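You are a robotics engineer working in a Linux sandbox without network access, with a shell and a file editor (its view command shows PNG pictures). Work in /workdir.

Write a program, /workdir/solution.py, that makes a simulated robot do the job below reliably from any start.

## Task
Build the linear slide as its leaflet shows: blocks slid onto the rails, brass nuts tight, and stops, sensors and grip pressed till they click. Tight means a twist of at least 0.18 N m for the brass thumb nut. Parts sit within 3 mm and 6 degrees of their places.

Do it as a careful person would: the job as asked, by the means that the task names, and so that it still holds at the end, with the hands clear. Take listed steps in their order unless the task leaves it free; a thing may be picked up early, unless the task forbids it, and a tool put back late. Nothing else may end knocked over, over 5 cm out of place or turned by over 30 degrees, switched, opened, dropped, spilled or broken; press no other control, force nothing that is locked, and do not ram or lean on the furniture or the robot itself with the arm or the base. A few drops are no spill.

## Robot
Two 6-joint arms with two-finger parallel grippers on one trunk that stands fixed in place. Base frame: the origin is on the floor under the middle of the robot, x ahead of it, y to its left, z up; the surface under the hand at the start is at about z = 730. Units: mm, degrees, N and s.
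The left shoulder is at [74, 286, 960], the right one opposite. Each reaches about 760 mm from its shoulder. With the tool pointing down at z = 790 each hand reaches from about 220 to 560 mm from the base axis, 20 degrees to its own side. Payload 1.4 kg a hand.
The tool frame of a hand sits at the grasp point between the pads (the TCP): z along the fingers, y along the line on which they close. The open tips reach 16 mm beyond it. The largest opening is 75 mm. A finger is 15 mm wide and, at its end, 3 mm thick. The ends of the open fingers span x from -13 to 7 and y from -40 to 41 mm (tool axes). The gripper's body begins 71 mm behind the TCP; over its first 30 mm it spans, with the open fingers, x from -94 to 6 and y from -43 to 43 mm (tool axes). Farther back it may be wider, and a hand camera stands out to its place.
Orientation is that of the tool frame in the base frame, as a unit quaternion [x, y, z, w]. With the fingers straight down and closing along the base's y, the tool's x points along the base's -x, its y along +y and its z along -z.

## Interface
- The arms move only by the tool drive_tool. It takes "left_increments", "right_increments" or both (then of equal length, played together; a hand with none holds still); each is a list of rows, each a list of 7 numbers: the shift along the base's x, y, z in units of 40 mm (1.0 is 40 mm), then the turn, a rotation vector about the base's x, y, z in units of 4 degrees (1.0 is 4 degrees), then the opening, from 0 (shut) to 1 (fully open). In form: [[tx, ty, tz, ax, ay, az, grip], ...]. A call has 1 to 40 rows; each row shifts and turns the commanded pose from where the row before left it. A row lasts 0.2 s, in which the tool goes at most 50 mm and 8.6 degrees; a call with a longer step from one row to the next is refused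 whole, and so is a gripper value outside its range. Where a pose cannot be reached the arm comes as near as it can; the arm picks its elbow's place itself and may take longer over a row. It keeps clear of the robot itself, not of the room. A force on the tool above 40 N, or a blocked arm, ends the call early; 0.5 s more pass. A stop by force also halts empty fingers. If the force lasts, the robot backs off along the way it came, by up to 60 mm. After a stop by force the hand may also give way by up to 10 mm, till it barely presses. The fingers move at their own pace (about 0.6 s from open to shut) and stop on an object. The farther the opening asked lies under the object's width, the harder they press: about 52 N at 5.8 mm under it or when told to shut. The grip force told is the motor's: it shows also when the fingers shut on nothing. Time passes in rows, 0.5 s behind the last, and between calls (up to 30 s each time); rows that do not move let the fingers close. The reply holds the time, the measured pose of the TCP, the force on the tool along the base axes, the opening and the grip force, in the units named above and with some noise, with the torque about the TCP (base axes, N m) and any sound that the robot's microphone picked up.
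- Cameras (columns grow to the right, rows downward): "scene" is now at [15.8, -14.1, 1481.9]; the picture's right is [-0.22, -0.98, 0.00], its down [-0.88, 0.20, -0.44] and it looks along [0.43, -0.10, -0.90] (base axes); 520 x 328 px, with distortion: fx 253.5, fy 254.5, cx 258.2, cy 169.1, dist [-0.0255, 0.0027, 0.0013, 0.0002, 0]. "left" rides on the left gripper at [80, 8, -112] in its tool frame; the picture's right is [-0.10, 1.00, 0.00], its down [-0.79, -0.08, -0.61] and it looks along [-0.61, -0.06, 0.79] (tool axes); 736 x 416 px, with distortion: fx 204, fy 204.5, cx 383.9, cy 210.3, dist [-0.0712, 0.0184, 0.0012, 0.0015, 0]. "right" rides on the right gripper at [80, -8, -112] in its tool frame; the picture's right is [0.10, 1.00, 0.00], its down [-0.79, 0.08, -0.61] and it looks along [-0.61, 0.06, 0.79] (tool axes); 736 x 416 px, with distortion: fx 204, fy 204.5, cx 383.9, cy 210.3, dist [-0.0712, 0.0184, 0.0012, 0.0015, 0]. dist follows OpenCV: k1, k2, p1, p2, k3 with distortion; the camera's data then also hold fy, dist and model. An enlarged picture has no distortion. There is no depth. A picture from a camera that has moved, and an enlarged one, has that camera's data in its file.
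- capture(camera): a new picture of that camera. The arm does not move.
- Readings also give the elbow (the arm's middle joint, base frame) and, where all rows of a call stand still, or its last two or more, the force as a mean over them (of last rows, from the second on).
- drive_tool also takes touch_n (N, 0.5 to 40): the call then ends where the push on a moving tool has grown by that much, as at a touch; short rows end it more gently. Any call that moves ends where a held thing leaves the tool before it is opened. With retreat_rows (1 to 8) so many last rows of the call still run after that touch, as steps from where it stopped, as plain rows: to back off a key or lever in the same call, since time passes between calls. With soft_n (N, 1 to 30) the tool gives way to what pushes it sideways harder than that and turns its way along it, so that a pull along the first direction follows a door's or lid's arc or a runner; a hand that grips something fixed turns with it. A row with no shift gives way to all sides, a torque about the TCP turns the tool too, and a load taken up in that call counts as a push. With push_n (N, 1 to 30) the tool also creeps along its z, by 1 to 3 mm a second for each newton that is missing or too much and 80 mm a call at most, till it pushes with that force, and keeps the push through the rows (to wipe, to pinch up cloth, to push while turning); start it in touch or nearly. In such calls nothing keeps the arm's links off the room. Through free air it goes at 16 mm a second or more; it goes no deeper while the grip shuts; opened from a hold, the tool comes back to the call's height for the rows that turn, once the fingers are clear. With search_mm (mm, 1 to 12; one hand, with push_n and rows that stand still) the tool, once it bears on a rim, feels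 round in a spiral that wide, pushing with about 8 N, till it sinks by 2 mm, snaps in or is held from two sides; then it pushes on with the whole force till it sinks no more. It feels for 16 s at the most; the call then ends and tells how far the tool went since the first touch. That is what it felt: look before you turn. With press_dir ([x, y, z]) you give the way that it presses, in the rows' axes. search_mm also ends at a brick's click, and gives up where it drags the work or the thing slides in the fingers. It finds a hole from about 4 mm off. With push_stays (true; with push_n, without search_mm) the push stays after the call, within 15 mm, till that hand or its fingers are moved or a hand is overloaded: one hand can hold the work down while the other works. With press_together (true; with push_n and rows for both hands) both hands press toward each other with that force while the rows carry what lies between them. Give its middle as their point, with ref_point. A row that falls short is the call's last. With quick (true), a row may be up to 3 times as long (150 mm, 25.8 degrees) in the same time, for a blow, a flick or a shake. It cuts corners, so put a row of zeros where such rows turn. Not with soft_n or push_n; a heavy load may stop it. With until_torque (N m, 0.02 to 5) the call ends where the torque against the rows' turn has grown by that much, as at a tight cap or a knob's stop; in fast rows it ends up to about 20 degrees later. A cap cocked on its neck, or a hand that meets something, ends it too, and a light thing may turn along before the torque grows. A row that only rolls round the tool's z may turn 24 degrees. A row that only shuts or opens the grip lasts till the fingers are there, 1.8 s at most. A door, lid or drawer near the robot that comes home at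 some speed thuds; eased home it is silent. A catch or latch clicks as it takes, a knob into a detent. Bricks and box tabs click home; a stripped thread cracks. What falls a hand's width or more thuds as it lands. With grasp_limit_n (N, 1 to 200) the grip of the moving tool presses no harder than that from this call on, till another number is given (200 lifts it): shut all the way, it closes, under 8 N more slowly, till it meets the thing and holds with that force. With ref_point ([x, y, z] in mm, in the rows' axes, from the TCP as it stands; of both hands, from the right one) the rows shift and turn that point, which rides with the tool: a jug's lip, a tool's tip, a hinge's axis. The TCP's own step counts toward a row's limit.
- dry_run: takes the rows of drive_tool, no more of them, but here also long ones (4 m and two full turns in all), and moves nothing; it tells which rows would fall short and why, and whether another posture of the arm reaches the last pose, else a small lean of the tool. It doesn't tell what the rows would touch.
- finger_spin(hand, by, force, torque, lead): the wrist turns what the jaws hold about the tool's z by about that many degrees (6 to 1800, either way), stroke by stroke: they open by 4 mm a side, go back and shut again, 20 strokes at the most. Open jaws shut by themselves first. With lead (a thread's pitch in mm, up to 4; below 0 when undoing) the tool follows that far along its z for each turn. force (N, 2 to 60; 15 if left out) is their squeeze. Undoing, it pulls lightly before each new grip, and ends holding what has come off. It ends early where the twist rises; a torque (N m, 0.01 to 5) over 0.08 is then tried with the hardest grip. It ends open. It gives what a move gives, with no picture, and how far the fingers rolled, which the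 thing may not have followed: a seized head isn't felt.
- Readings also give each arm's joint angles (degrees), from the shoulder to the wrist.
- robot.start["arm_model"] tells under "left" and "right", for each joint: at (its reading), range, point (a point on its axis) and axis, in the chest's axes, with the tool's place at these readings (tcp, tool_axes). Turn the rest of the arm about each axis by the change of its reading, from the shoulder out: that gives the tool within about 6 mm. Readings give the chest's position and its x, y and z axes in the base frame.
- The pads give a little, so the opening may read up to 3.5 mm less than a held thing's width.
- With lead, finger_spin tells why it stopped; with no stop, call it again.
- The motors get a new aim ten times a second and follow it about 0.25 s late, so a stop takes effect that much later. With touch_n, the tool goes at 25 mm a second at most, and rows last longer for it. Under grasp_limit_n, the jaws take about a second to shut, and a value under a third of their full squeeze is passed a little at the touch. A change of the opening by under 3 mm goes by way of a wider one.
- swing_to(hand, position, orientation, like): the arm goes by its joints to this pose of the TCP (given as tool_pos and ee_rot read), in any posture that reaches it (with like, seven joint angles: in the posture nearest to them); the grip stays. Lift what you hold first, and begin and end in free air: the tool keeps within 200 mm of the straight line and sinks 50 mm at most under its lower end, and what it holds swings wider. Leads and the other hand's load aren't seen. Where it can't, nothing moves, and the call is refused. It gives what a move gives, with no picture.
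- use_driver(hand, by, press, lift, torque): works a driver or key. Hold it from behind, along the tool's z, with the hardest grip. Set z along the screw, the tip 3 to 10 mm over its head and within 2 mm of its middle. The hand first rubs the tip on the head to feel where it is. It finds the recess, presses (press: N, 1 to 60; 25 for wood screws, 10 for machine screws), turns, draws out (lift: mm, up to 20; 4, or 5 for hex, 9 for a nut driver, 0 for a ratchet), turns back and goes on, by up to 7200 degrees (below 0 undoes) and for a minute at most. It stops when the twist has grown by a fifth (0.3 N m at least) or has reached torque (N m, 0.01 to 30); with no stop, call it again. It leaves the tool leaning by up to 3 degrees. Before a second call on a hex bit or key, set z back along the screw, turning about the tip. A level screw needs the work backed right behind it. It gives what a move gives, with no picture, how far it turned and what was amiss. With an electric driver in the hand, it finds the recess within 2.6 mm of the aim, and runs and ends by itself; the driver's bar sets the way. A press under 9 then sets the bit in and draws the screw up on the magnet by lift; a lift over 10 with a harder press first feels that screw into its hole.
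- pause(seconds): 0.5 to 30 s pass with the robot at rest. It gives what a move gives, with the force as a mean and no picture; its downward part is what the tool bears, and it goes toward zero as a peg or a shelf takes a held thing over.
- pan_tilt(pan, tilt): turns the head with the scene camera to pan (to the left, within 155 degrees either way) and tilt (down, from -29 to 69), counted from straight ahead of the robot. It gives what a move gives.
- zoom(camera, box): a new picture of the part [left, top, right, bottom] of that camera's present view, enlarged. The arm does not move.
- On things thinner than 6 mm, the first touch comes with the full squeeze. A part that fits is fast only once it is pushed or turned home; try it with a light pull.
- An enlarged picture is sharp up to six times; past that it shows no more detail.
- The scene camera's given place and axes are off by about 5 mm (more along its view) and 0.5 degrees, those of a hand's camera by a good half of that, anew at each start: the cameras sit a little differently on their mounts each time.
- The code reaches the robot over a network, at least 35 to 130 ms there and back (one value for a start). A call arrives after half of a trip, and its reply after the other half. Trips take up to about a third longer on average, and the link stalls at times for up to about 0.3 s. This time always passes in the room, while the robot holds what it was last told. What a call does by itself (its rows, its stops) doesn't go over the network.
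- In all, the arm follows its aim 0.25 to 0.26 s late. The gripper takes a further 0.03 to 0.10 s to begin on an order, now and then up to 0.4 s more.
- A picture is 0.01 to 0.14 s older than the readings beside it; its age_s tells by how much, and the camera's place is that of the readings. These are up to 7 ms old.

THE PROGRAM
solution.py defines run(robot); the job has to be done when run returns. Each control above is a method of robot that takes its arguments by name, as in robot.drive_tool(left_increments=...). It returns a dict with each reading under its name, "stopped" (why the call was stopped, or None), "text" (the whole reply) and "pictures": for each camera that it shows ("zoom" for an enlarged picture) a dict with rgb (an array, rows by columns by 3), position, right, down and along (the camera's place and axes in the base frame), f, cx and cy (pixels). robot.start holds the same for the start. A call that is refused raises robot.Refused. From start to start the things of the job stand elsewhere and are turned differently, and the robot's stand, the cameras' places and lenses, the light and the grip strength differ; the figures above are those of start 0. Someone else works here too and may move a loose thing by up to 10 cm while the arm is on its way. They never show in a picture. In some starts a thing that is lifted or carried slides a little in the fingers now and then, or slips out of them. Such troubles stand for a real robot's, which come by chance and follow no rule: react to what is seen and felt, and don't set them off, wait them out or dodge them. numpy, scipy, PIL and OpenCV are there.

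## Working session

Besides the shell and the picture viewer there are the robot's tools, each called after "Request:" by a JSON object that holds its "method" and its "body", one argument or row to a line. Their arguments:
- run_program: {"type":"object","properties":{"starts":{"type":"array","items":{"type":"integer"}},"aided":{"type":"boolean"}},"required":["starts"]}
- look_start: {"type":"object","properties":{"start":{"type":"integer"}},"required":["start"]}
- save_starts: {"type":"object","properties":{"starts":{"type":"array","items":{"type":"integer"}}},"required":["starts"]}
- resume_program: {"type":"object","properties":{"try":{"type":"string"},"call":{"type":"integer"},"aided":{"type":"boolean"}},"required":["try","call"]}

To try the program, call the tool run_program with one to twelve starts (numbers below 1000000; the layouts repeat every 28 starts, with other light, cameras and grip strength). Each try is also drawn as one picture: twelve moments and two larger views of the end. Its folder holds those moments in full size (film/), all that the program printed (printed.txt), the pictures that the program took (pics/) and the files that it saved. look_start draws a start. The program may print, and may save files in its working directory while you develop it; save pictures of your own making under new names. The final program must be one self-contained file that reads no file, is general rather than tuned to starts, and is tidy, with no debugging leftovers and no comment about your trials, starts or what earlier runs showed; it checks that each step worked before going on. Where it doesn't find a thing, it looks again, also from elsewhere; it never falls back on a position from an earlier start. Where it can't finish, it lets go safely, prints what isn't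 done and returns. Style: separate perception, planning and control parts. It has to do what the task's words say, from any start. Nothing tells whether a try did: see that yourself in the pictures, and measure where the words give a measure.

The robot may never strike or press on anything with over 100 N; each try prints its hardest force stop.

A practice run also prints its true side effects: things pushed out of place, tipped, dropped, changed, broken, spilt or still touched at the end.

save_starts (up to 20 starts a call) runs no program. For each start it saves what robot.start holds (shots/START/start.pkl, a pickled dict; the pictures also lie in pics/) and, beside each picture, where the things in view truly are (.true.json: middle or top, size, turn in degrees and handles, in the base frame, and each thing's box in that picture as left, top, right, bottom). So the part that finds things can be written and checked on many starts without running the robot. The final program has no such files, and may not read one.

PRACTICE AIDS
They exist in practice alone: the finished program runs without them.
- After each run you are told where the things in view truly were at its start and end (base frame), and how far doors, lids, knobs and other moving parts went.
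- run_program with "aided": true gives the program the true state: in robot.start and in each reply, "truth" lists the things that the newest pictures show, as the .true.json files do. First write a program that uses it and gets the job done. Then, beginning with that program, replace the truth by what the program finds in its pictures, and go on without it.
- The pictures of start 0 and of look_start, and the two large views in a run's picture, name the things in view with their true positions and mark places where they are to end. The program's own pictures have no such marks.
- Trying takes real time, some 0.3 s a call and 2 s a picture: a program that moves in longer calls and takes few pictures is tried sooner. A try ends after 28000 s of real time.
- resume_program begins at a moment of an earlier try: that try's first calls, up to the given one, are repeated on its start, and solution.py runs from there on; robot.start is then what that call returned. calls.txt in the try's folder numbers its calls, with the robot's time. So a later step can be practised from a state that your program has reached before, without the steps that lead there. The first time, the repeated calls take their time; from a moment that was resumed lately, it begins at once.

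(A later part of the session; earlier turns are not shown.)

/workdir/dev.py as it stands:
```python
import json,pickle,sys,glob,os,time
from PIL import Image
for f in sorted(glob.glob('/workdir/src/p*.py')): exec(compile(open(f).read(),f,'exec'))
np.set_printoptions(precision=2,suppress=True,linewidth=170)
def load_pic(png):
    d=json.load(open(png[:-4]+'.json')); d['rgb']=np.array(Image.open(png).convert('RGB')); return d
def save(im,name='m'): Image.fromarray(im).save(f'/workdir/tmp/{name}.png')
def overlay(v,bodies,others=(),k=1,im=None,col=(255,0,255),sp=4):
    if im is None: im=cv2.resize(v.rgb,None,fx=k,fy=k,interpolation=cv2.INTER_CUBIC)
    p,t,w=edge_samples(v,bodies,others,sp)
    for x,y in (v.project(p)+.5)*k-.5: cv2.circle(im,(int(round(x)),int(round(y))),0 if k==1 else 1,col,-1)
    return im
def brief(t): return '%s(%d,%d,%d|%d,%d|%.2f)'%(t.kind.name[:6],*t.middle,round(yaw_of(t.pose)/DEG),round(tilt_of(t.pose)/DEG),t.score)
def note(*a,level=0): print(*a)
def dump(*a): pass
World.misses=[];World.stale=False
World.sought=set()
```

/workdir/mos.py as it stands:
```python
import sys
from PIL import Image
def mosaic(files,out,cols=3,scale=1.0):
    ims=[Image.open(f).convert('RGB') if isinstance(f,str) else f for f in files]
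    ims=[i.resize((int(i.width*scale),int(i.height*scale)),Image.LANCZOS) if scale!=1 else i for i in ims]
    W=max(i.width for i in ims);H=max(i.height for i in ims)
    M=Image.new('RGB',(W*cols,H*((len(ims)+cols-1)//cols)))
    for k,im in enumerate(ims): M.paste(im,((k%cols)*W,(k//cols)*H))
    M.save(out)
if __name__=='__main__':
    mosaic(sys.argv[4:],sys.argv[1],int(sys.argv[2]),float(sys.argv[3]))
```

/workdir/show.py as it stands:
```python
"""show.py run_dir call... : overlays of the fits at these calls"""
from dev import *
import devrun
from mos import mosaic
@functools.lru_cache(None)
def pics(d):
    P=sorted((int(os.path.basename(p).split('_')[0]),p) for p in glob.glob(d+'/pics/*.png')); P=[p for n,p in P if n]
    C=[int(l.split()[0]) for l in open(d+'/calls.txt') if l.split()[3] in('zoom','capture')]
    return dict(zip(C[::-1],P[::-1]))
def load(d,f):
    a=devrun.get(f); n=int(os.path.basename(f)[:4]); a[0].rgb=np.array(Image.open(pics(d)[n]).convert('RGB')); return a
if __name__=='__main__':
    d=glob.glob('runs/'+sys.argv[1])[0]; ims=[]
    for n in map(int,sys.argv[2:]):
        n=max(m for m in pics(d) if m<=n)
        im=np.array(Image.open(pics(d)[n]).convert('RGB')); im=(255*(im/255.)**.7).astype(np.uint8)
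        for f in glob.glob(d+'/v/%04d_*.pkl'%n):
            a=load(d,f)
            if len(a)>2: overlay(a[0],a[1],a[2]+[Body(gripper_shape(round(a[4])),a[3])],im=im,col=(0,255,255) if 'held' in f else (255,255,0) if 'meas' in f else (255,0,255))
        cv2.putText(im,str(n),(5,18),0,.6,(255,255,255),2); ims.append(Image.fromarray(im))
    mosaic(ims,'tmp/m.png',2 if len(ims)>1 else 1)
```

```bash
cd /workdir && ./L 050_start144 560 1330 "LEG| in |TROUBLE|strokes|gap" | cut -c1-170; ./L 050_start174 700 1400 "LEG| in |TROUBLE|strokes|gap" | cut -c1-170; python show.py 050_start144 767 775 848 856
```

```text
581 865 in [-0.7 -1.88 -1.45] [-0.8 0.9 165.1]
583 868 strokes left 10.00 75.00 195.00
586 876 gap 5.03
613 962 gap 2.76
635 1018 gap 1.41
652 1059 gap 0.23
653 1060 LEG nut(308,-140,737|0,0|0.89) left site cost 0.6 hold [0. 0. 11.5] y head -60 75 lean 15 15 [418.98 157.66 781.6]
679 1098 in [-2.18 -2.42 -1.9] [-0.3 1.3 165.6]
681 1101 strokes left 10.00 75.00 195.00
684 1109 gap 4.82
706 1186 gap 2.66
723 1234 gap 1.47
736 1264 gap 0.83
742 1280 gap 0.32
743 1282 LEG nut(278,-190,737|0,0|0.88) left site cost 0.9 hold [0. 0. 11.5] y head -60 60 lean 20 20 [419. 101.27 781.6]
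775 1328 in [2.39 -5.24 5.2] [2.3 -0.3 -179.4]
791 1358 in [2.15 -4.05 5.1] [2.1 -1.7 -179.6]
810 1389 in [2.97 -3.1 5.1] [2.22 -1.3 -179.7]
832 1425 in [2.83 -3.23 5.1] [2.4 -1.2 -179.8]
856 1461 in [3.07 -2.85 5.0] [1.9 -1.4 -179.8]
857 1462 TROUBLE the nut does not go in
867 1475 LEG nut(279,-190,737|0,0|0.87) left site cost 0.9 hold [0. 0. 11.5] y head -60 60 lean 20 20 [418.53 102.23 781.6]
899 1519 in [1.83 -4.02 5.0] [2.3 -0.7 -179.7]
914 1548 in [2.01 -3.56 5.1] [2.3 -2.0 -179.7]
930 1577 in [2.22 -3.45 5.0] [2.4 -0.7 -179.8]
946 1607 in [2.47 -3.94 5.] [1.7 -0.8 -179.7]
961 1635 in [3. -3.13 4.94] [0.8 -1.1 -179.4]
962 1637 TROUBLE the nut does not go in
972 1649 LEG nut(278,-186,737|0,0|0.88) left site cost 1.5 hold [0. 0. 11.5] y head -60 60 lean 20 20 [418.34 102.33 781.6]
1005 1694 in [3.54 -1.74 5.0] [2.2 -0.2 -134.8]
1020 1720 in [3.02 -1.08 4.9] [1.9 -1.0 -134.4]
1036 1747 in [2.78 -1.37 4.8] [1.7 -1.1 -134.7]
1058 1779 in [2.47 -1.66 4.8] [2.2 -0.1 -134.7]
1078 1810 in [3.11 -0.54 4.9] [2.5 -0.5 -134.6]
1079 1811 TROUBLE the nut does not go in
1089 1824 LEG nut(275,-183,737|0,0|0.88) left site cost 2.4 hold [0. 0. 11.5] y head -60 60 lean 20 20 [418.29 102.14 781.6]
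1115 1860 in [2.27 0.2 5.15] [1.2 0.1 -104.5]
1131 1885 in [0.74 -0.11 4.9] [1.8 0.3 -104.5]
1151 1914 in [1.76 -0.04 4.9] [1.8 0. -104.4]
1167 1939 in [1.45 0.11 4.9] [1.8 -0.3 -104.5]
1182 1963 in [2.17 0.29 4.9] [1.8 -0.1 -104.6]
1183 1965 TROUBLE the nut does not go in
1193 1978 LEG nut(276,-180,737|0,0|0.88) left site cost 3.1 hold [0. 0. 11.5] y head 45 75 lean -5 -5 [418.34 102.24 781.6]
1223 2022 in [-0.42 -1.33 -1.1] [-1.1 0.1 150.3]
1225 2025 strokes left 5.00 75.00 210.00
1228 2032 gap 4.58
1257 2121 gap 1.87
1271 2157 gap 0.87
1277 2173 gap 0.40
1296 2196 strokes left 10.00 75.00 180.00
1299 2202 gap 1.16
1319 2236 gap 0.87
724 985 gap 1.53
734 1009 gap 1.02
745 1031 gap 0.44
746 1032 LEG nut(328,45,737|0,0|0.93) left site cost 5.1 hold [0. 0. 11.5] y head -45 15 lean 40 40 [593.67 50.95 781.6]
750 1039 TROUBLE the nut is not where it was seen
752 1042 LEG nut(413,90,737|0,0|0.93) left site cost 5.1 hold [0. 0. 11.5] y head -30 15 lean 40 40 [593.67 50.95 781.6]
780 1076 in [0.32 -2.11 -0.1] [0.3 -0.1 -89.5]
782 1079 strokes left 40.00 15.00 90.00
785 1083 gap 5.59
810 1140 gap 4.54
835 1197 gap 3.33
863 1256 gap 2.00
896 1320 gap 0.78
911 1346 gap 0.39
912 1347 LEG nut(382,15,737|0,0|0.92) left site cost 0.9 hold [0. 0. 11.5] y head -45 75 lean 10 10 [521.39 104.74 781.6]
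944 1390 in [-0.86 -1.03 -1.1] [-0.4 0.5 165.4]
946 1393 strokes left 10.00 75.00 195.00
949 1400 gap 5.80
979 1485 gap 3.33
1006 1556 gap 1.45
1020 1587 gap 0.66
1026 1599 gap 0.36
1027 1601 LEG nut(433,-15,737|0,0|0.93) left site cost 2.1 hold [0. 0. 11.5] y head -45 30 lean 25 25 [521.9 50.18 781.6]
1056 1643 in [5.99 -0.44 7.5] [1.0 -0.6 -120.1]
1079 1674 in [5.94 0.43 5.9] [1.3 -0.8 -119.7]
1097 1702 in [6.05 0.87 5.8] [0.9 -1.0 -119.8]
1114 1729 in [4.85 -0.65 5.8] [1.4 -0.1 -119.8]
1138 1763 in [4.29 -0.19 5.9] [1.4 -1.4 -119.8]
1139 1764 TROUBLE the nut does not go in
1148 1775 LEG nut(431,-12,737|0,0|0.92) left site cost 3.1 hold [0. 0. 11.5] y head -45 30 lean 20 20 [521.6 50.11 781.6]
1182 1818 in [2.44 1.68 4.9] [0.5 0.1 -89.7]
1200 1841 in [5.44 -0.16 8.5] [0.8 -0.3 -90.4]
1215 1864 in [3.37 0.43 5.0] [0.2 -0.3 -90.1]
1230 1887 in [2.68 0.71 4.9] [0.7 -0.4 -89.8]
1256 1921 in [2.26 1.07 5.0] [1.0 -0.0 -89.8]
1257 1923 TROUBLE the nut does not go in
1267 1935 LEG nut(335,241,737|0,0|0.89) right site cost 4.5 hold [0. 0. 11.5] y head 60 90 lean 40 40 [521.7 50.23 781.6]
1306 1986 in [1.34 -0.57 -0.1] [0.4 0.0 -104.4]
1308 1990 strokes right 40.00 90.00 105.00
1311 1995 gap 6.00
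1337 2056 gap 4.68
1359 2113 gap 3.36
1380 2168 gap 2.06
```

View /workdir/tmp/m.png

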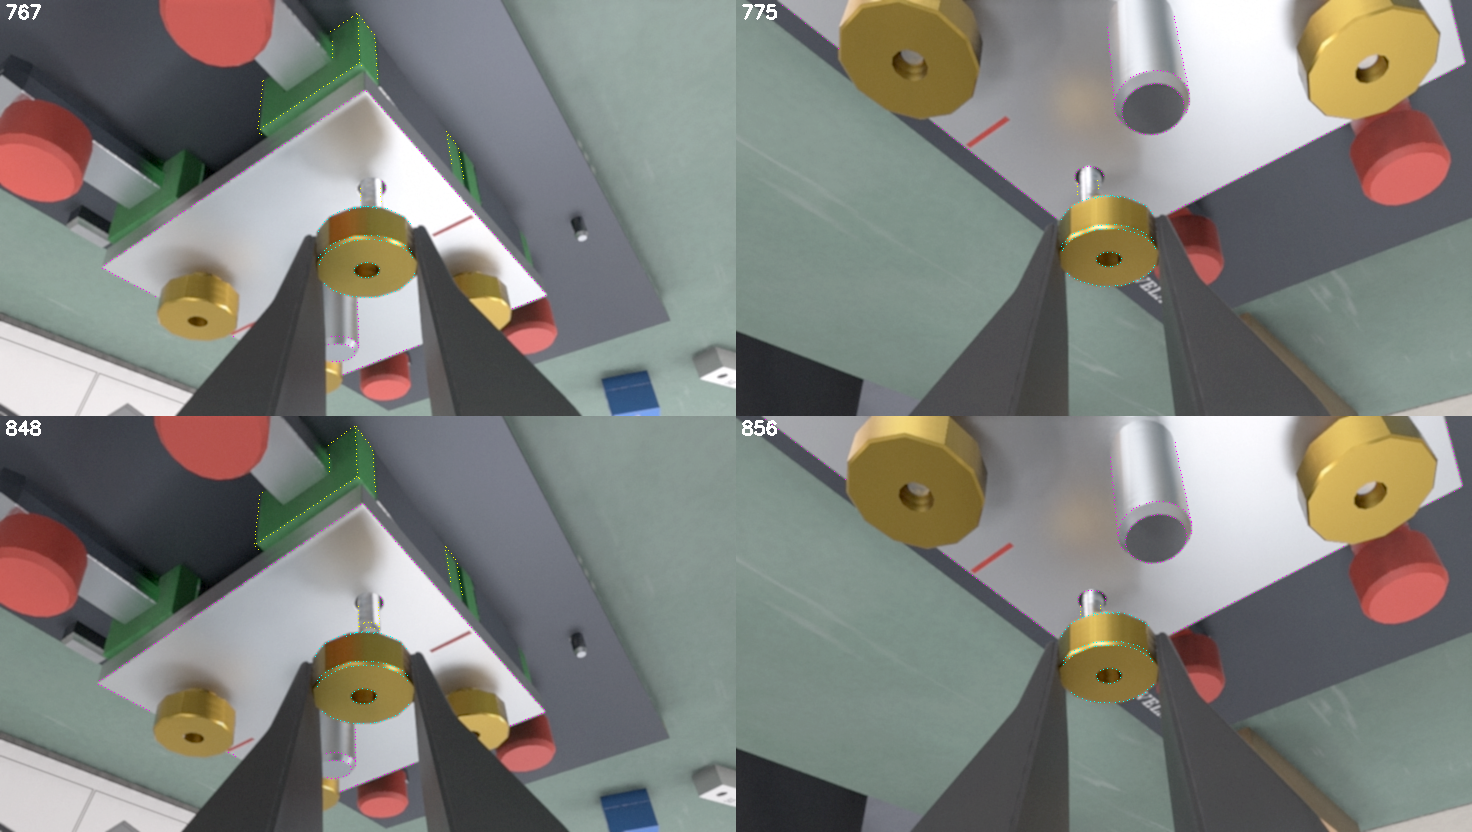

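```bash
cd /workdir && grep -E "^.\|(76[6-9]|77[0-5]) " runs/050_start144/log.txt | cut -c1-250; sed -n '767,775p' runs/050_start144/calls.txt | cut -c1-400; ./L 050_start174 1040 1100 | cut -c1-170 | grep -v -E "RESYNC|measure block|see bed|see table"; sed -n '/^class Arm/,$p' src/p5_arm.py
```

```text
2|766 1312    > left joints allow a turn about the tool's z of: [220.0, -20.0]
1|766 1312 trim l [ 0.    0.    0.    0.11  0.13 -0.06] [-0.   -0.08 -0.03 -0.04  0.12 -0.05] [-0.09 -1.7   0.    0.    0.    0.  ]
0|766 1312  offer [-1.05  1.13 -3.33] [ 0.78 -0.94 -0.09] across 0.42
0|767 1312   see bed 7 0.90 490 [ 0.03  0.67 -0.29] [0.12 0.02 0.04] chi 2
0|767 1312   see table 1 0.98 227 [-0.1  -0.18  0.24] [ 0.01 -0.   -0.03] chi 2
0|767 1312   measure block 0.82 97 [-0.06 -1.37 -0.01] [ 0.02 -0.   -0.04]
0|767 1312   held nut 0.95 109 [-0.16 -0.02  0.25] [-0.01 -0.22  0.  ]
0|767 1312  offer [-1.26  1.42 -3.33] [ 0.7  -0.83 -0.05] across 0.65
2|768 1314    > left joints allow a turn about the tool's z of: [220.0, -20.0]
1|768 1314 follow l run [0.   1.24 0.   0.   0.   0.  ] miss [ 0.    0.42 -0.1   0.21  0.01 -0.  ] lead [ 0.11  1.56 -0.06 -0.29  0.16  0.02] q [-31.91  38.61   1.03 -39.68  18.2   90.71] 4.00 False nut
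2|769 1315    > left joints allow a turn about the tool's z of: [220.0, -20.0]
1|769 1315 follow l run [ 0.    0.57  0.47 -1.04  0.    0.  ] miss [ 0.03  0.52  0.47 -0.95 -0.01 -0.08] lead [ 0.11  1.56  1.   -1.24  0.16  0.02] q [-31.94  38.66   1.02 -39.77  18.21  90.79] 6.00 False nut
2|770 1321    > left joints allow a turn about the tool's z of: [20.0, -220.0]
1|770 1321 follow l run [   4.44    6.72  -12.16   24.47  -37.18 -184.66] miss [ 0.06 -0.22  0.42  0.26  0.42 -0.46] lead [ 0.54  1.56 -1.11  0.67 -0.59 -0.75] q [-27.57  37.67   2.77 -42.21 -19.38 -93.41] 18 False nut
0|770 1321  sunk [ 2.04 -3.57  3.99] 0
2|771 1323    > left joints allow a turn about the tool's z of: [20.0, -220.0]
0|771 1323   force 6 [-0.4, -1.1, 9.0] [0.15 3.23 0.92 0.27 0.8  0.08] [421.47  97.65 798.73]
2|772 1324    > left joints allow a turn about the tool's z of: [20.0, -220.0]
0|772 1324  sunk [ 2.82 -4.08  4.52] 2
2|773 1328    > left joints allow a turn about the tool's z of: [20.0, -220.0]
0|773 1328   force 6 [-2.7, 0.3, 9.5] [0.1  3.07 0.95 0.09 0.79 0.1 ] [421.52  97.61 798.55]
2|774 1328    > left joints allow a turn about the tool's z of: [20.0, -220.0]
0|775 1328   see bed 7 1.00 300 [ 0.73 -0.7  -0.44] [ 0.06 -0.16 -0.12] chi 3
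0|775 1328   see table 1 0.98 233 [ 0.07  0.51 -0.31] [-0.04  0.04  0.02] chi 2
0|775 1328   measure block 0.00 6 [ 0.   -0.02 -0.  ] [ 0.  0. -0.]
0|775 1328   held nut 0.94 106 [ 0.15  0.01 -0.19] [-0.08 -0.08  0.03]
0|775 1328  in [ 2.39 -5.24  5.24] [   2.35   -0.3  -179.47]
767 1312.1 s zoom
768 1314.0 s drive_tool
769 1315.3 s drive_tool
770 1321.1 s drive_tool
771 1322.7 s drive_tool
772 1323.6 s drive_tool
773 1327.5 s drive_tool
774 1328.5 s drive_tool
775 1328.6 s zoom
1043 1623 held nut 0.93 111 [-0.4 -0.12 0.3] [0.0 0.0 -0.0]
1045 1624 held nut 0.96 103 [-0.16 -0. 0.2] [-0.0 -0.0 0.0]
1045 1624 offer [-2.87 -2.99 -2.7] [-0.0 -0.4 -0.1] across 4.05
1046 1626 offer [-1.06 -0.55 -2.5] [0.7 -1.0 0.0] across 1.06
1047 1627 offer [-0.94 0.05 -2.4] [0.9 -1.0 0.0] across 0.44
1051 1636 sunk [5.06 -0.04 4.6] 0
1052 1637 force 6 [1.4, -1.1, 9.2] [0.18 3.42 1.5 1.1 0.9 0.0] [526.8 49.8 797.4]
1053 1638 sunk [5.55 -0.3 4.74] 2
1054 1642 force 6 [-2.6, 0.8, 7.8] [-0. 3.3 1.42 1.15 1.2 -0.0] [526.6 50.1 797.1]
1056 1643 held nut 0.93 105 [0.18 0.0 -0.3] [0.0 -0.7 -0.0]
1056 1643 in [5.99 -0.44 7.5] [1.0 -0.6 -120.1]
1060 1650 held nut 0.95 110 [-0.14 -0.0 0.4] [-0.0 0.7 0.0]
1062 1651 held nut 0.94 106 [0.01 0. 0.] [-0.0 0.0 0.]
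1062 1651 offer [-2.78 -0.16 -7.6] [0.3 -0.0 -0.2] across 1.62
1063 1652 offer [-3.83 1.31 -7.2] [0.7 0.1 0.0] across 1.78
1064 1654 offer [-1.92 1.61 -6.1] [0.9 -0.2 0.1] across 0.54
1065 1655 offer [-2.05 1.36 -6.3] [0.8 -0.2 0.0] across 0.34
1066 1655 held nut 0.95 106 [-0.11 -0.0 0.1] [0. -0.1 -0.]
1066 1655 offer [-1.49 2. -5.5] [0.87 -0.2 0.1] across 1.03
1067 1656 offer [0.13 0.19 -5.1] [0.4 -0.5 0.0] across 1.78
1068 1657 offer [-0.83 0.18 -5.3] [0.4 -0.3 -0.0] across 1.05
1069 1658 offer [-2.26 1.24 -5.7] [0.6 -0.0 -0.0] across 0.65
1070 1658 held nut 0.95 106 [-0.03 0.0 0.] [-0.0 0.0 0.0]
1070 1658 offer [-2.55 0.64 -5.8] [0.5 -0.0 -0.0] across 0.96
1071 1660 offer [-1.5 1.29 -5.68] [0.7 -0.3 0.1] across 0.31
1074 1667 sunk [4.9 0.73 4.43] 0
1075 1669 force 6 [-1.2, 0.5, 8.0] [0.19 3.38 1.5 1.1 1.0 0.0] [526.5 50.8 797.3]
1076 1670 sunk [5.21 0.68 4.3] 2
1077 1674 force 6 [1.5, -0.3, 9.6] [0.13 3.21 1.6 1.1 1.2 -0.0] [526.7 50.6 797.4]
1079 1674 held nut 0.90 104 [0.22 0.0 -0.3] [-0.0 -0.3 0.0]
1079 1674 in [5.94 0.43 5.9] [1.3 -0.8 -119.7]
1083 1682 held nut 0.96 109 [-0.06 -0.0 0.2] [0.0 0.4 -0.0]
1085 1683 held nut 0.95 106 [0.01 -0.0 -0.0] [0.0 0.0 -0.0]
1085 1683 offer [-0.03 -1.56 -3.8] [-0.3 -0.5 -0.3] across 2.50
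1086 1685 offer [-3.5 1.48 -4.57] [0.3 0.1 -0.0] across 2.29
1087 1686 offer [-1.79 0.81 -4.3] [0.3 -0.2 -0.0] across 0.54
1088 1687 offer [-1.73 0.84 -4.3] [0.3 -0.2 -0.0] across 0.48
1089 1687 held nut 0.96 106 [-0.1 0.02 0.2] [-0.0 0.0 0.0]
1089 1687 offer [-1.49 1.03 -3.6] [0.2 -0.3 -0.0] across 0.57
1092 1694 sunk [5.49 1.19 4.3] 0
1093 1696 force 6 [2.4, -1.8, 9.2] [0.21 3.3 1.47 1.1 1.0 -0.0] [527.1 51.5 797.4]
1094 1697 sunk [5.87 0.99 4.4] 2
1095 1701 force 6 [0.4, 0.0, 8.7] [0.15 3.18 1.3 1.2 1.2 -0.1] [526.9 51.1 797.2]
1097 1702 held nut 0.91 105 [0.18 0.0 -0.3] [-0.0 -0.4 0.]
1097 1702 in [6.05 0.87 5.8] [0.9 -1.0 -119.8]
class Arm:
    """Moves an arm joint by joint. A joint stays put until its aim leads it by enough to overcome its friction."""

    STIFFNESS = np.array([80, 80, 80, 10, 10, 10]) * 1000.0
    LEAST_STEP = np.array([0.1, 0.12, 0.15, 0.03, 0.04, 0.1]) * DEG
    LEADS = np.array([[-0.45, -1.9, -1.05, -0.95, -0.75, -0.85], [0.45, 1.35, 1.05, 0.95, 0.75, 0.85]]) * DEG

    def __init__(self, robot, hand, ears):
        self.robot, self.hand, self.ears, self.side = robot, hand, ears, 1 if hand == "left" else -1
        self.kinematics = Kinematics(hand)
        self.calibration = Calibration(self.kinematics)
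        self.leads = self.LEADS.copy()
        self.opening = self.width = robot.start[hand + "_gripper_width"]
        self.q = self._joints_in(robot.start)
        self.command = self.kinematics.forward(self.q)
        self.lens = View(robot.start["pictures"][hand])
        self.mount = inv(self.command) @ self.lens.told
        self.held = self.in_hand = self.taken_from = None
        self.aim, self.readings = self.q, robot.start[hand + "_joint angles"]
        self.astray = False

    @property
    def pose(self):
        return self.calibration.pose(self.q)

    def _joints_in(self, reply):
        """The joint readings, made finer by the reading of the tool's pose."""
        q = self.kinematics.from_readings(reply[self.hand + "_joint angles"])
        read = pose(reply[self.hand + "_tool_pos"], quat_matrix(reply[self.hand + "_ee_rot"]))
        weights = 1 / np.r_[[0.1] * 3, [0.05 * DEG] * 3, [0.03 * DEG] * 6]
        rates = np.vstack([self.kinematics.jacobian(q), np.eye(6)]) * weights[:, None]
        misses = np.r_[twist_between(self.kinematics.forward(q), read), np.zeros(6)] * weights
        return q + np.linalg.lstsq(rates, misses, rcond=None)[0]

    def arrive(self, q):
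        self.calibration.moved(q - self.q)
        self.q = q
        self.carry_along()

    def carry_along(self):
        if self.held is not None:
            self.held.pose = self.pose @ self.in_hand

    def bracing(self, q, force=(0, 0, 0)):
        """How far the aims must lead for the pinch to give a force and to bear its load."""
        torques = self.kinematics.jacobian(q, PINCH)[:3].T @ force
        if self.held is not None:
            middle = apply(self.in_hand, self.held.kind.middle)
            torques = torques + self.kinematics.jacobian(q, middle)[2] * self.held.kind.weight
        return torques / self.STIFFNESS

    def lead(self, ways):
        """The lead for joints that go up (1), go down (-1) or rest (0)."""
        return self.leads.mean(0) + np.asarray(ways) * (self.leads[1] - self.leads[0]) / 2

    def resting_aim(self):
        return self.q + self.lead(0) + self.bracing(self.q)

    def _take_in(self, reply):
        self.arrive(self._joints_in(reply))
        self.width, self.readings = reply[self.hand + "_gripper_width"], reply[self.hand + "_joint angles"]
        self.ears.listen(reply)
        self.astray = bool(reply["stopped"]) or any(cue in reply["text"] for cue in ("out of reach", "the measured"))

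    def aim_anew(self):
        """Sets the robot's aim afresh to where the arm rests; any stop or shortfall leaves that aim unknown."""
        aim = self.resting_aim()
        command = self.kinematics.forward(aim)
        try:
            self._take_in(self.robot.swing_to(hand=self.hand, position=command[:3, 3].tolist(),
                                              orientation=quaternion(command).tolist(), like=list(self.readings)))
        except self.robot.Refused:
            note("RESYNC refused", self.astray)  # dev
            if not self.astray:
                return
            aim, command = self.q, self.kinematics.forward(self.q)
        note("RESYNC", not self.astray, (self.resting_aim() - aim) / DEG, level=int(not self.astray and norm(self.resting_aim() - aim) < 0.3 * DEG))  # dev
        self.aim, self.command = aim, command

    def play(self, aims, openings=None, **options):
        """Sends joint aims, one to a row, as rows of tool increments."""
        rows = []
        for aim, self.opening in zip(aims, np.broadcast_to(self.opening if openings is None else openings, len(aims))):
            goal = self.kinematics.forward(aim)
            step = twist_between(self.command, goal)
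            count = math.ceil(max(norm(step[:3]) / 49, norm(step[3:]) / (8.5 * DEG), 1))
            row = np.r_[step[:3] / 40 / count, step[3:] / (4 * DEG) / count, min(self.opening / FULL_OPENING, 1)]
            rows += [row.tolist()] * count
            self.aim, self.command = aim, goal
        for first in range(0, len(rows), 40):
            was_astray, was_wide, lost = self.astray, self.width, None
            try:
                reply = self.robot.drive_tool(**{self.hand + "_increments": rows[first:first + 40]}, **options)
            except self.robot.Refused as refusal:
                self.astray = True
                self.aim_anew()
                raise Stopped(str(refusal)) from refusal
            self._take_in(reply)
            stop = reply["stopped"] or (self.astray and f"the {self.hand} arm fell short")
            if self.held is not None and (self.width < 1.5 or "left the tool" in (stop or "")):
                lost, self.held = self.held, None
            elif self.held is not None and self.width < was_wide - 4:
                self.in_hand = inv(self.pose) @ raised(self.held.pose, -20 * (self.width < 8))
                stop = f"the {self.held.kind.name} has slid in the fingers"
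            self.astray |= was_astray
            if self.astray:
                self.aim_anew()
            if lost is not None:
                raise Lost(lost, "slipped out of the fingers")
            if stop:
                raise Stopped(stop)

    def timed(self, path, pace):
        """Points of a joint path, at most pace mm apart and closer near its ends."""
        poses = [self.kinematics.forward(q) for q in path]
        steps = np.array([twist_between(a, b) for a, b in zip(poses, poses[1:])])
        lengths = np.maximum(np.linalg.norm(steps[:, :3], axis=1) / pace,
                             np.linalg.norm(steps[:, 3:], axis=1) / (min(pace / 2, 8) * DEG))
        marks = np.r_[0, np.cumsum(lengths + 1e-9)]
        shares = [0.6, 0.2] if marks[-1] < 0.8 else [0.45] + [1.0] * math.ceil(marks[-1] - 1.2) + [0.55, 0.2]
        at = np.cumsum(shares) / sum(shares) * marks[-1]
        return np.column_stack([np.interp(at, marks, column) for column in np.transpose(path)])

    def follow(self, path, pace=12.0, opening=None, free=True, force=(0, 0, 0), tries=3):
        """Goes along a joint path, and in free air learns from where it ends how much lead each joint needs."""
        start = self.q
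        path = np.vstack([start, path])
        idle = np.abs(path - start).max(0) < self.LEAST_STEP
        path[:, idle] = start[idle]
        ways, run, aims, last = np.zeros(6), np.zeros(6), [], start
        for q in self.timed(path, pace):
            step, last = q - last, q
            ways = np.where(np.abs(step) > np.where(ways == 0, 0, 0.03 * DEG), np.sign(step), ways)
            run = np.where(run * ways < 0, 0, run) + step
            aims.append(q + self.lead(ways) + self.bracing(q, force))
        self.arrive(last - run)
        try:
            self.play(aims + aims[-1:], opening)
        except Stopped as stop:
            # At full stretch the lead alone can be taken for a blocked arm.
            note("STOPPED", stop, (last - self.q) / DEG)  # dev
            if "blocked" not in str(stop) or tries == 1:
                raise
            rest = path[np.linalg.norm(path[:-1] - self.q, axis=1).argmin() + 1:]
            if apart(self.kinematics.forward(last), self.kinematics.forward(self.q)) > 6:
                self.follow(rest, pace, opening, False, force, tries - 1)
            return
        note("follow", self.hand[0], "run", run / DEG, "miss", (last - self.q) / DEG, "lead", self.lead(ways) / DEG, "q", self.q / DEG, pace, free, self.held and self.held.kind.name, level=1)  # dev
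        if free:
            miss = np.clip(last - self.q, -0.8 * DEG, 0.8 * DEG)
            for row, way in enumerate(SIGNS):
                self.leads[row] += np.where(ways == way, 0.25, 0.08 * np.abs(ways)) * miss * (1 if pace < 20 else 0.5)
            self.leads = np.clip(self.leads, self.LEADS - 0.6 * DEG, self.LEADS + 0.6 * DEG)

    def trim(self, step, loaded=False):
        """A small step of some joints. One that has stuck gets more lead; if loaded, the others keep up their push."""
        rest = self.aim if loaded else self.resting_aim()
        fresh = self.q + self.lead(np.sign(step)) + self.bracing(self.q)
        kept = np.where(step > 0, np.maximum(fresh, self.aim), np.minimum(fresh, self.aim))
        aim = np.where(np.abs(step) < self.LEAST_STEP, rest, kept + step)
        goal = self.q + step  # dev
        with contextlib.suppress(Stopped):
            self.play([aim - step / 4, aim, aim])
        note("trim", self.hand[0], step / DEG, (goal - self.q) / DEG, (kept - fresh) / DEG, level=1)  # dev

    def trunk_gaps(self, tools, opening):
        """How far poses are from those that the controller refuses as too near the trunk. It goes by its readings."""
        read = np.array([self.kinematics.forward(q) for q in self.calibration.rough_joints(tools)])
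        return TRUNK.gaps(read, guard_balls(round(opening)))

    def skirting(self, T, astride=False):
        """A pose over the mat, moved ahead as far as it takes to pass the trunk; astride a part, never towards it."""
        margin = min(0.6 * (apply(T, TIP)[2] - MAT_Z - 12), 18)
        way = np.eye(3)[0] - astride * T[0, 1] * T[:3, 1]
        for _ in range(4 if T[0, 3] < 350 else 0):
            T = shifted(T, way * max(margin - self.trunk_gaps(T[None], self.width)[0], 0))
        return T

    def line(self, goal, start=None):
        """The joint path along a straight line."""
        start = self.pose if start is None else start
        count = int(max(apart(start, goal) / 8, norm(twist_between(start, goal)[3:]) / (5 * DEG))) + 1
        return [self.calibration.joints(self.skirting(between(start, goal, (i + 1) / count))) for i in range(count)]

    def glide(self, goal, **manner):
        self.follow(self.line(goal), **manner)

    def shove(self, start, shift):
        """Goes slowly from a pose by a shift, in stages, and gives up when the hand lags as if against a jam."""
        count = math.ceil(norm(shift) / 30)
        for stage in range(count):
            goal = shifted(start, shift * (stage + 1) / count)
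            self.follow(self.line(goal), pace=8.0, free=False)
            note(" shove", twist_between(self.pose @ pose(TIP), goal @ pose(TIP))[:3])  # dev
            if apart(self.pose, goal) > 15:
                self.play([self.resting_aim()] * 2)
                break

    def wrist_step(self, miss, at, along, yaw_matters):
        """The wrist's turn that removes a miss of a tool point, as far as it lies across a direction."""
        across = np.eye(3) - np.outer(along, along)
        weights = np.zeros((6, 6))
        weights[:3, :3] = across / 0.15
        weights[3:, 3:] = np.diag([1 / 1.5, 1 / 1.5, 1 / (0.15 if yaw_matters else 1.0)]) / DEG
        J = self.calibration.jacobian(self.q, at)
        return np.r_[0, 0, 0, np.linalg.lstsq(weights @ J[:, 3:], weights @ miss, rcond=None)[0]]

    def sinking_way(self, at):
        """The direction in which a tool point sinks when only the shoulder turns."""
        return unit(self.calibration.jacobian(self.q, at)[:3, 1])

    def shoulder_step(self, depth):
        """The turn of the shoulder alone that lowers the pinch by a depth."""
        return np.eye(6)[1] * -depth / self.calibration.jacobian(self.q, PINCH)[2, 1]

    def dip(self, depth):
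        """Lowers the tool along the sinking way, on which no other joint can jerk it aside."""
        self.follow([self.q + self.shoulder_step(depth)], pace=4.0, free=False)

    def press(self, force, wiggle=0.0):
        """Builds up a downward force, holds it while the wrist may wiggle, and takes it off again."""
        rest = self.resting_aim()
        full = self.q + self.lead((0, 1, 0, 0, 0, 0)) + self.bracing(self.q, -UP * force)
        ramp = [rest + share * (full - rest) for share in np.linspace(0, 1, int(force / 5) + 3)[1:]]
        angles = np.arange(0, 720 if wiggle else 0, 60) * DEG
        swirl = [full + np.r_[0, 0, 0, math.cos(angle), math.sin(angle), 0] * wiggle for angle in angles]
        with contextlib.suppress(Stopped):
            self.play(ramp + swirl + [full] * 2)
        note("  force", force, self.robot.last[self.hand + "_contact_force"], (full - self.q) / DEG, apply(self.pose, PINCH))  # dev
        self.play([(full + self.resting_aim()) / 2, self.resting_aim()])

    def rock(self, force, turn):
        """Twists what the fingers hold to and fro about the upright while they give a force, and ends at a turn."""
        rest = self.resting_aim() + self.bracing(self.q, force)
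        way = self.kinematics.jacobian(self.q)[5] * self.STIFFNESS[5] / self.STIFFNESS * np.sign(turn)
        with contextlib.suppress(Stopped):
            self.play([rest + way * angle * DEG for angle in (-3, -3, 3, 3, min(abs(turn) / DEG, 2))])

    def twist(self):
        """The clockwise twist in N m that the hand gives about the upright, from the lag of its roll less friction."""
        lag = self.q[5] + self.LEADS[0, 5] - self.aim[5]
        return lag * self.STIFFNESS[5] / 1000 * -self.pose[2, 2]

    def set_fingers(self, opening, **options):
        self.play([self.resting_aim()] * 3, [self.opening, opening, opening], **options)

    def settle(self, goal, across, height, free=True):
        """Brings the pinch to a goal, first with the whole arm and then with the wrist, which moves more finely."""
        goal = self.skirting(goal)
        for _ in range(5):
            miss = twist_between(self.pose @ pose(PINCH), goal @ pose(PINCH))
            if abs(miss[2]) > height or norm(miss[:2]) > 6 or norm(miss[3:]) > 4 * DEG:
                self.glide(goal, free=free)
            elif norm(miss[:2]) > across or abs(miss[5]) > 1.5 * DEG:
                self.trim(self.wrist_step(miss, PINCH, UP, True), loaded=not free)
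            else:
                break
        note(" settle", twist_between(self.pose @ pose(PINCH), goal @ pose(PINCH))[:3], _)  # dev
        required(apart(self.pose, goal) < 9, f"bring the {self.hand} hand to its place")
```

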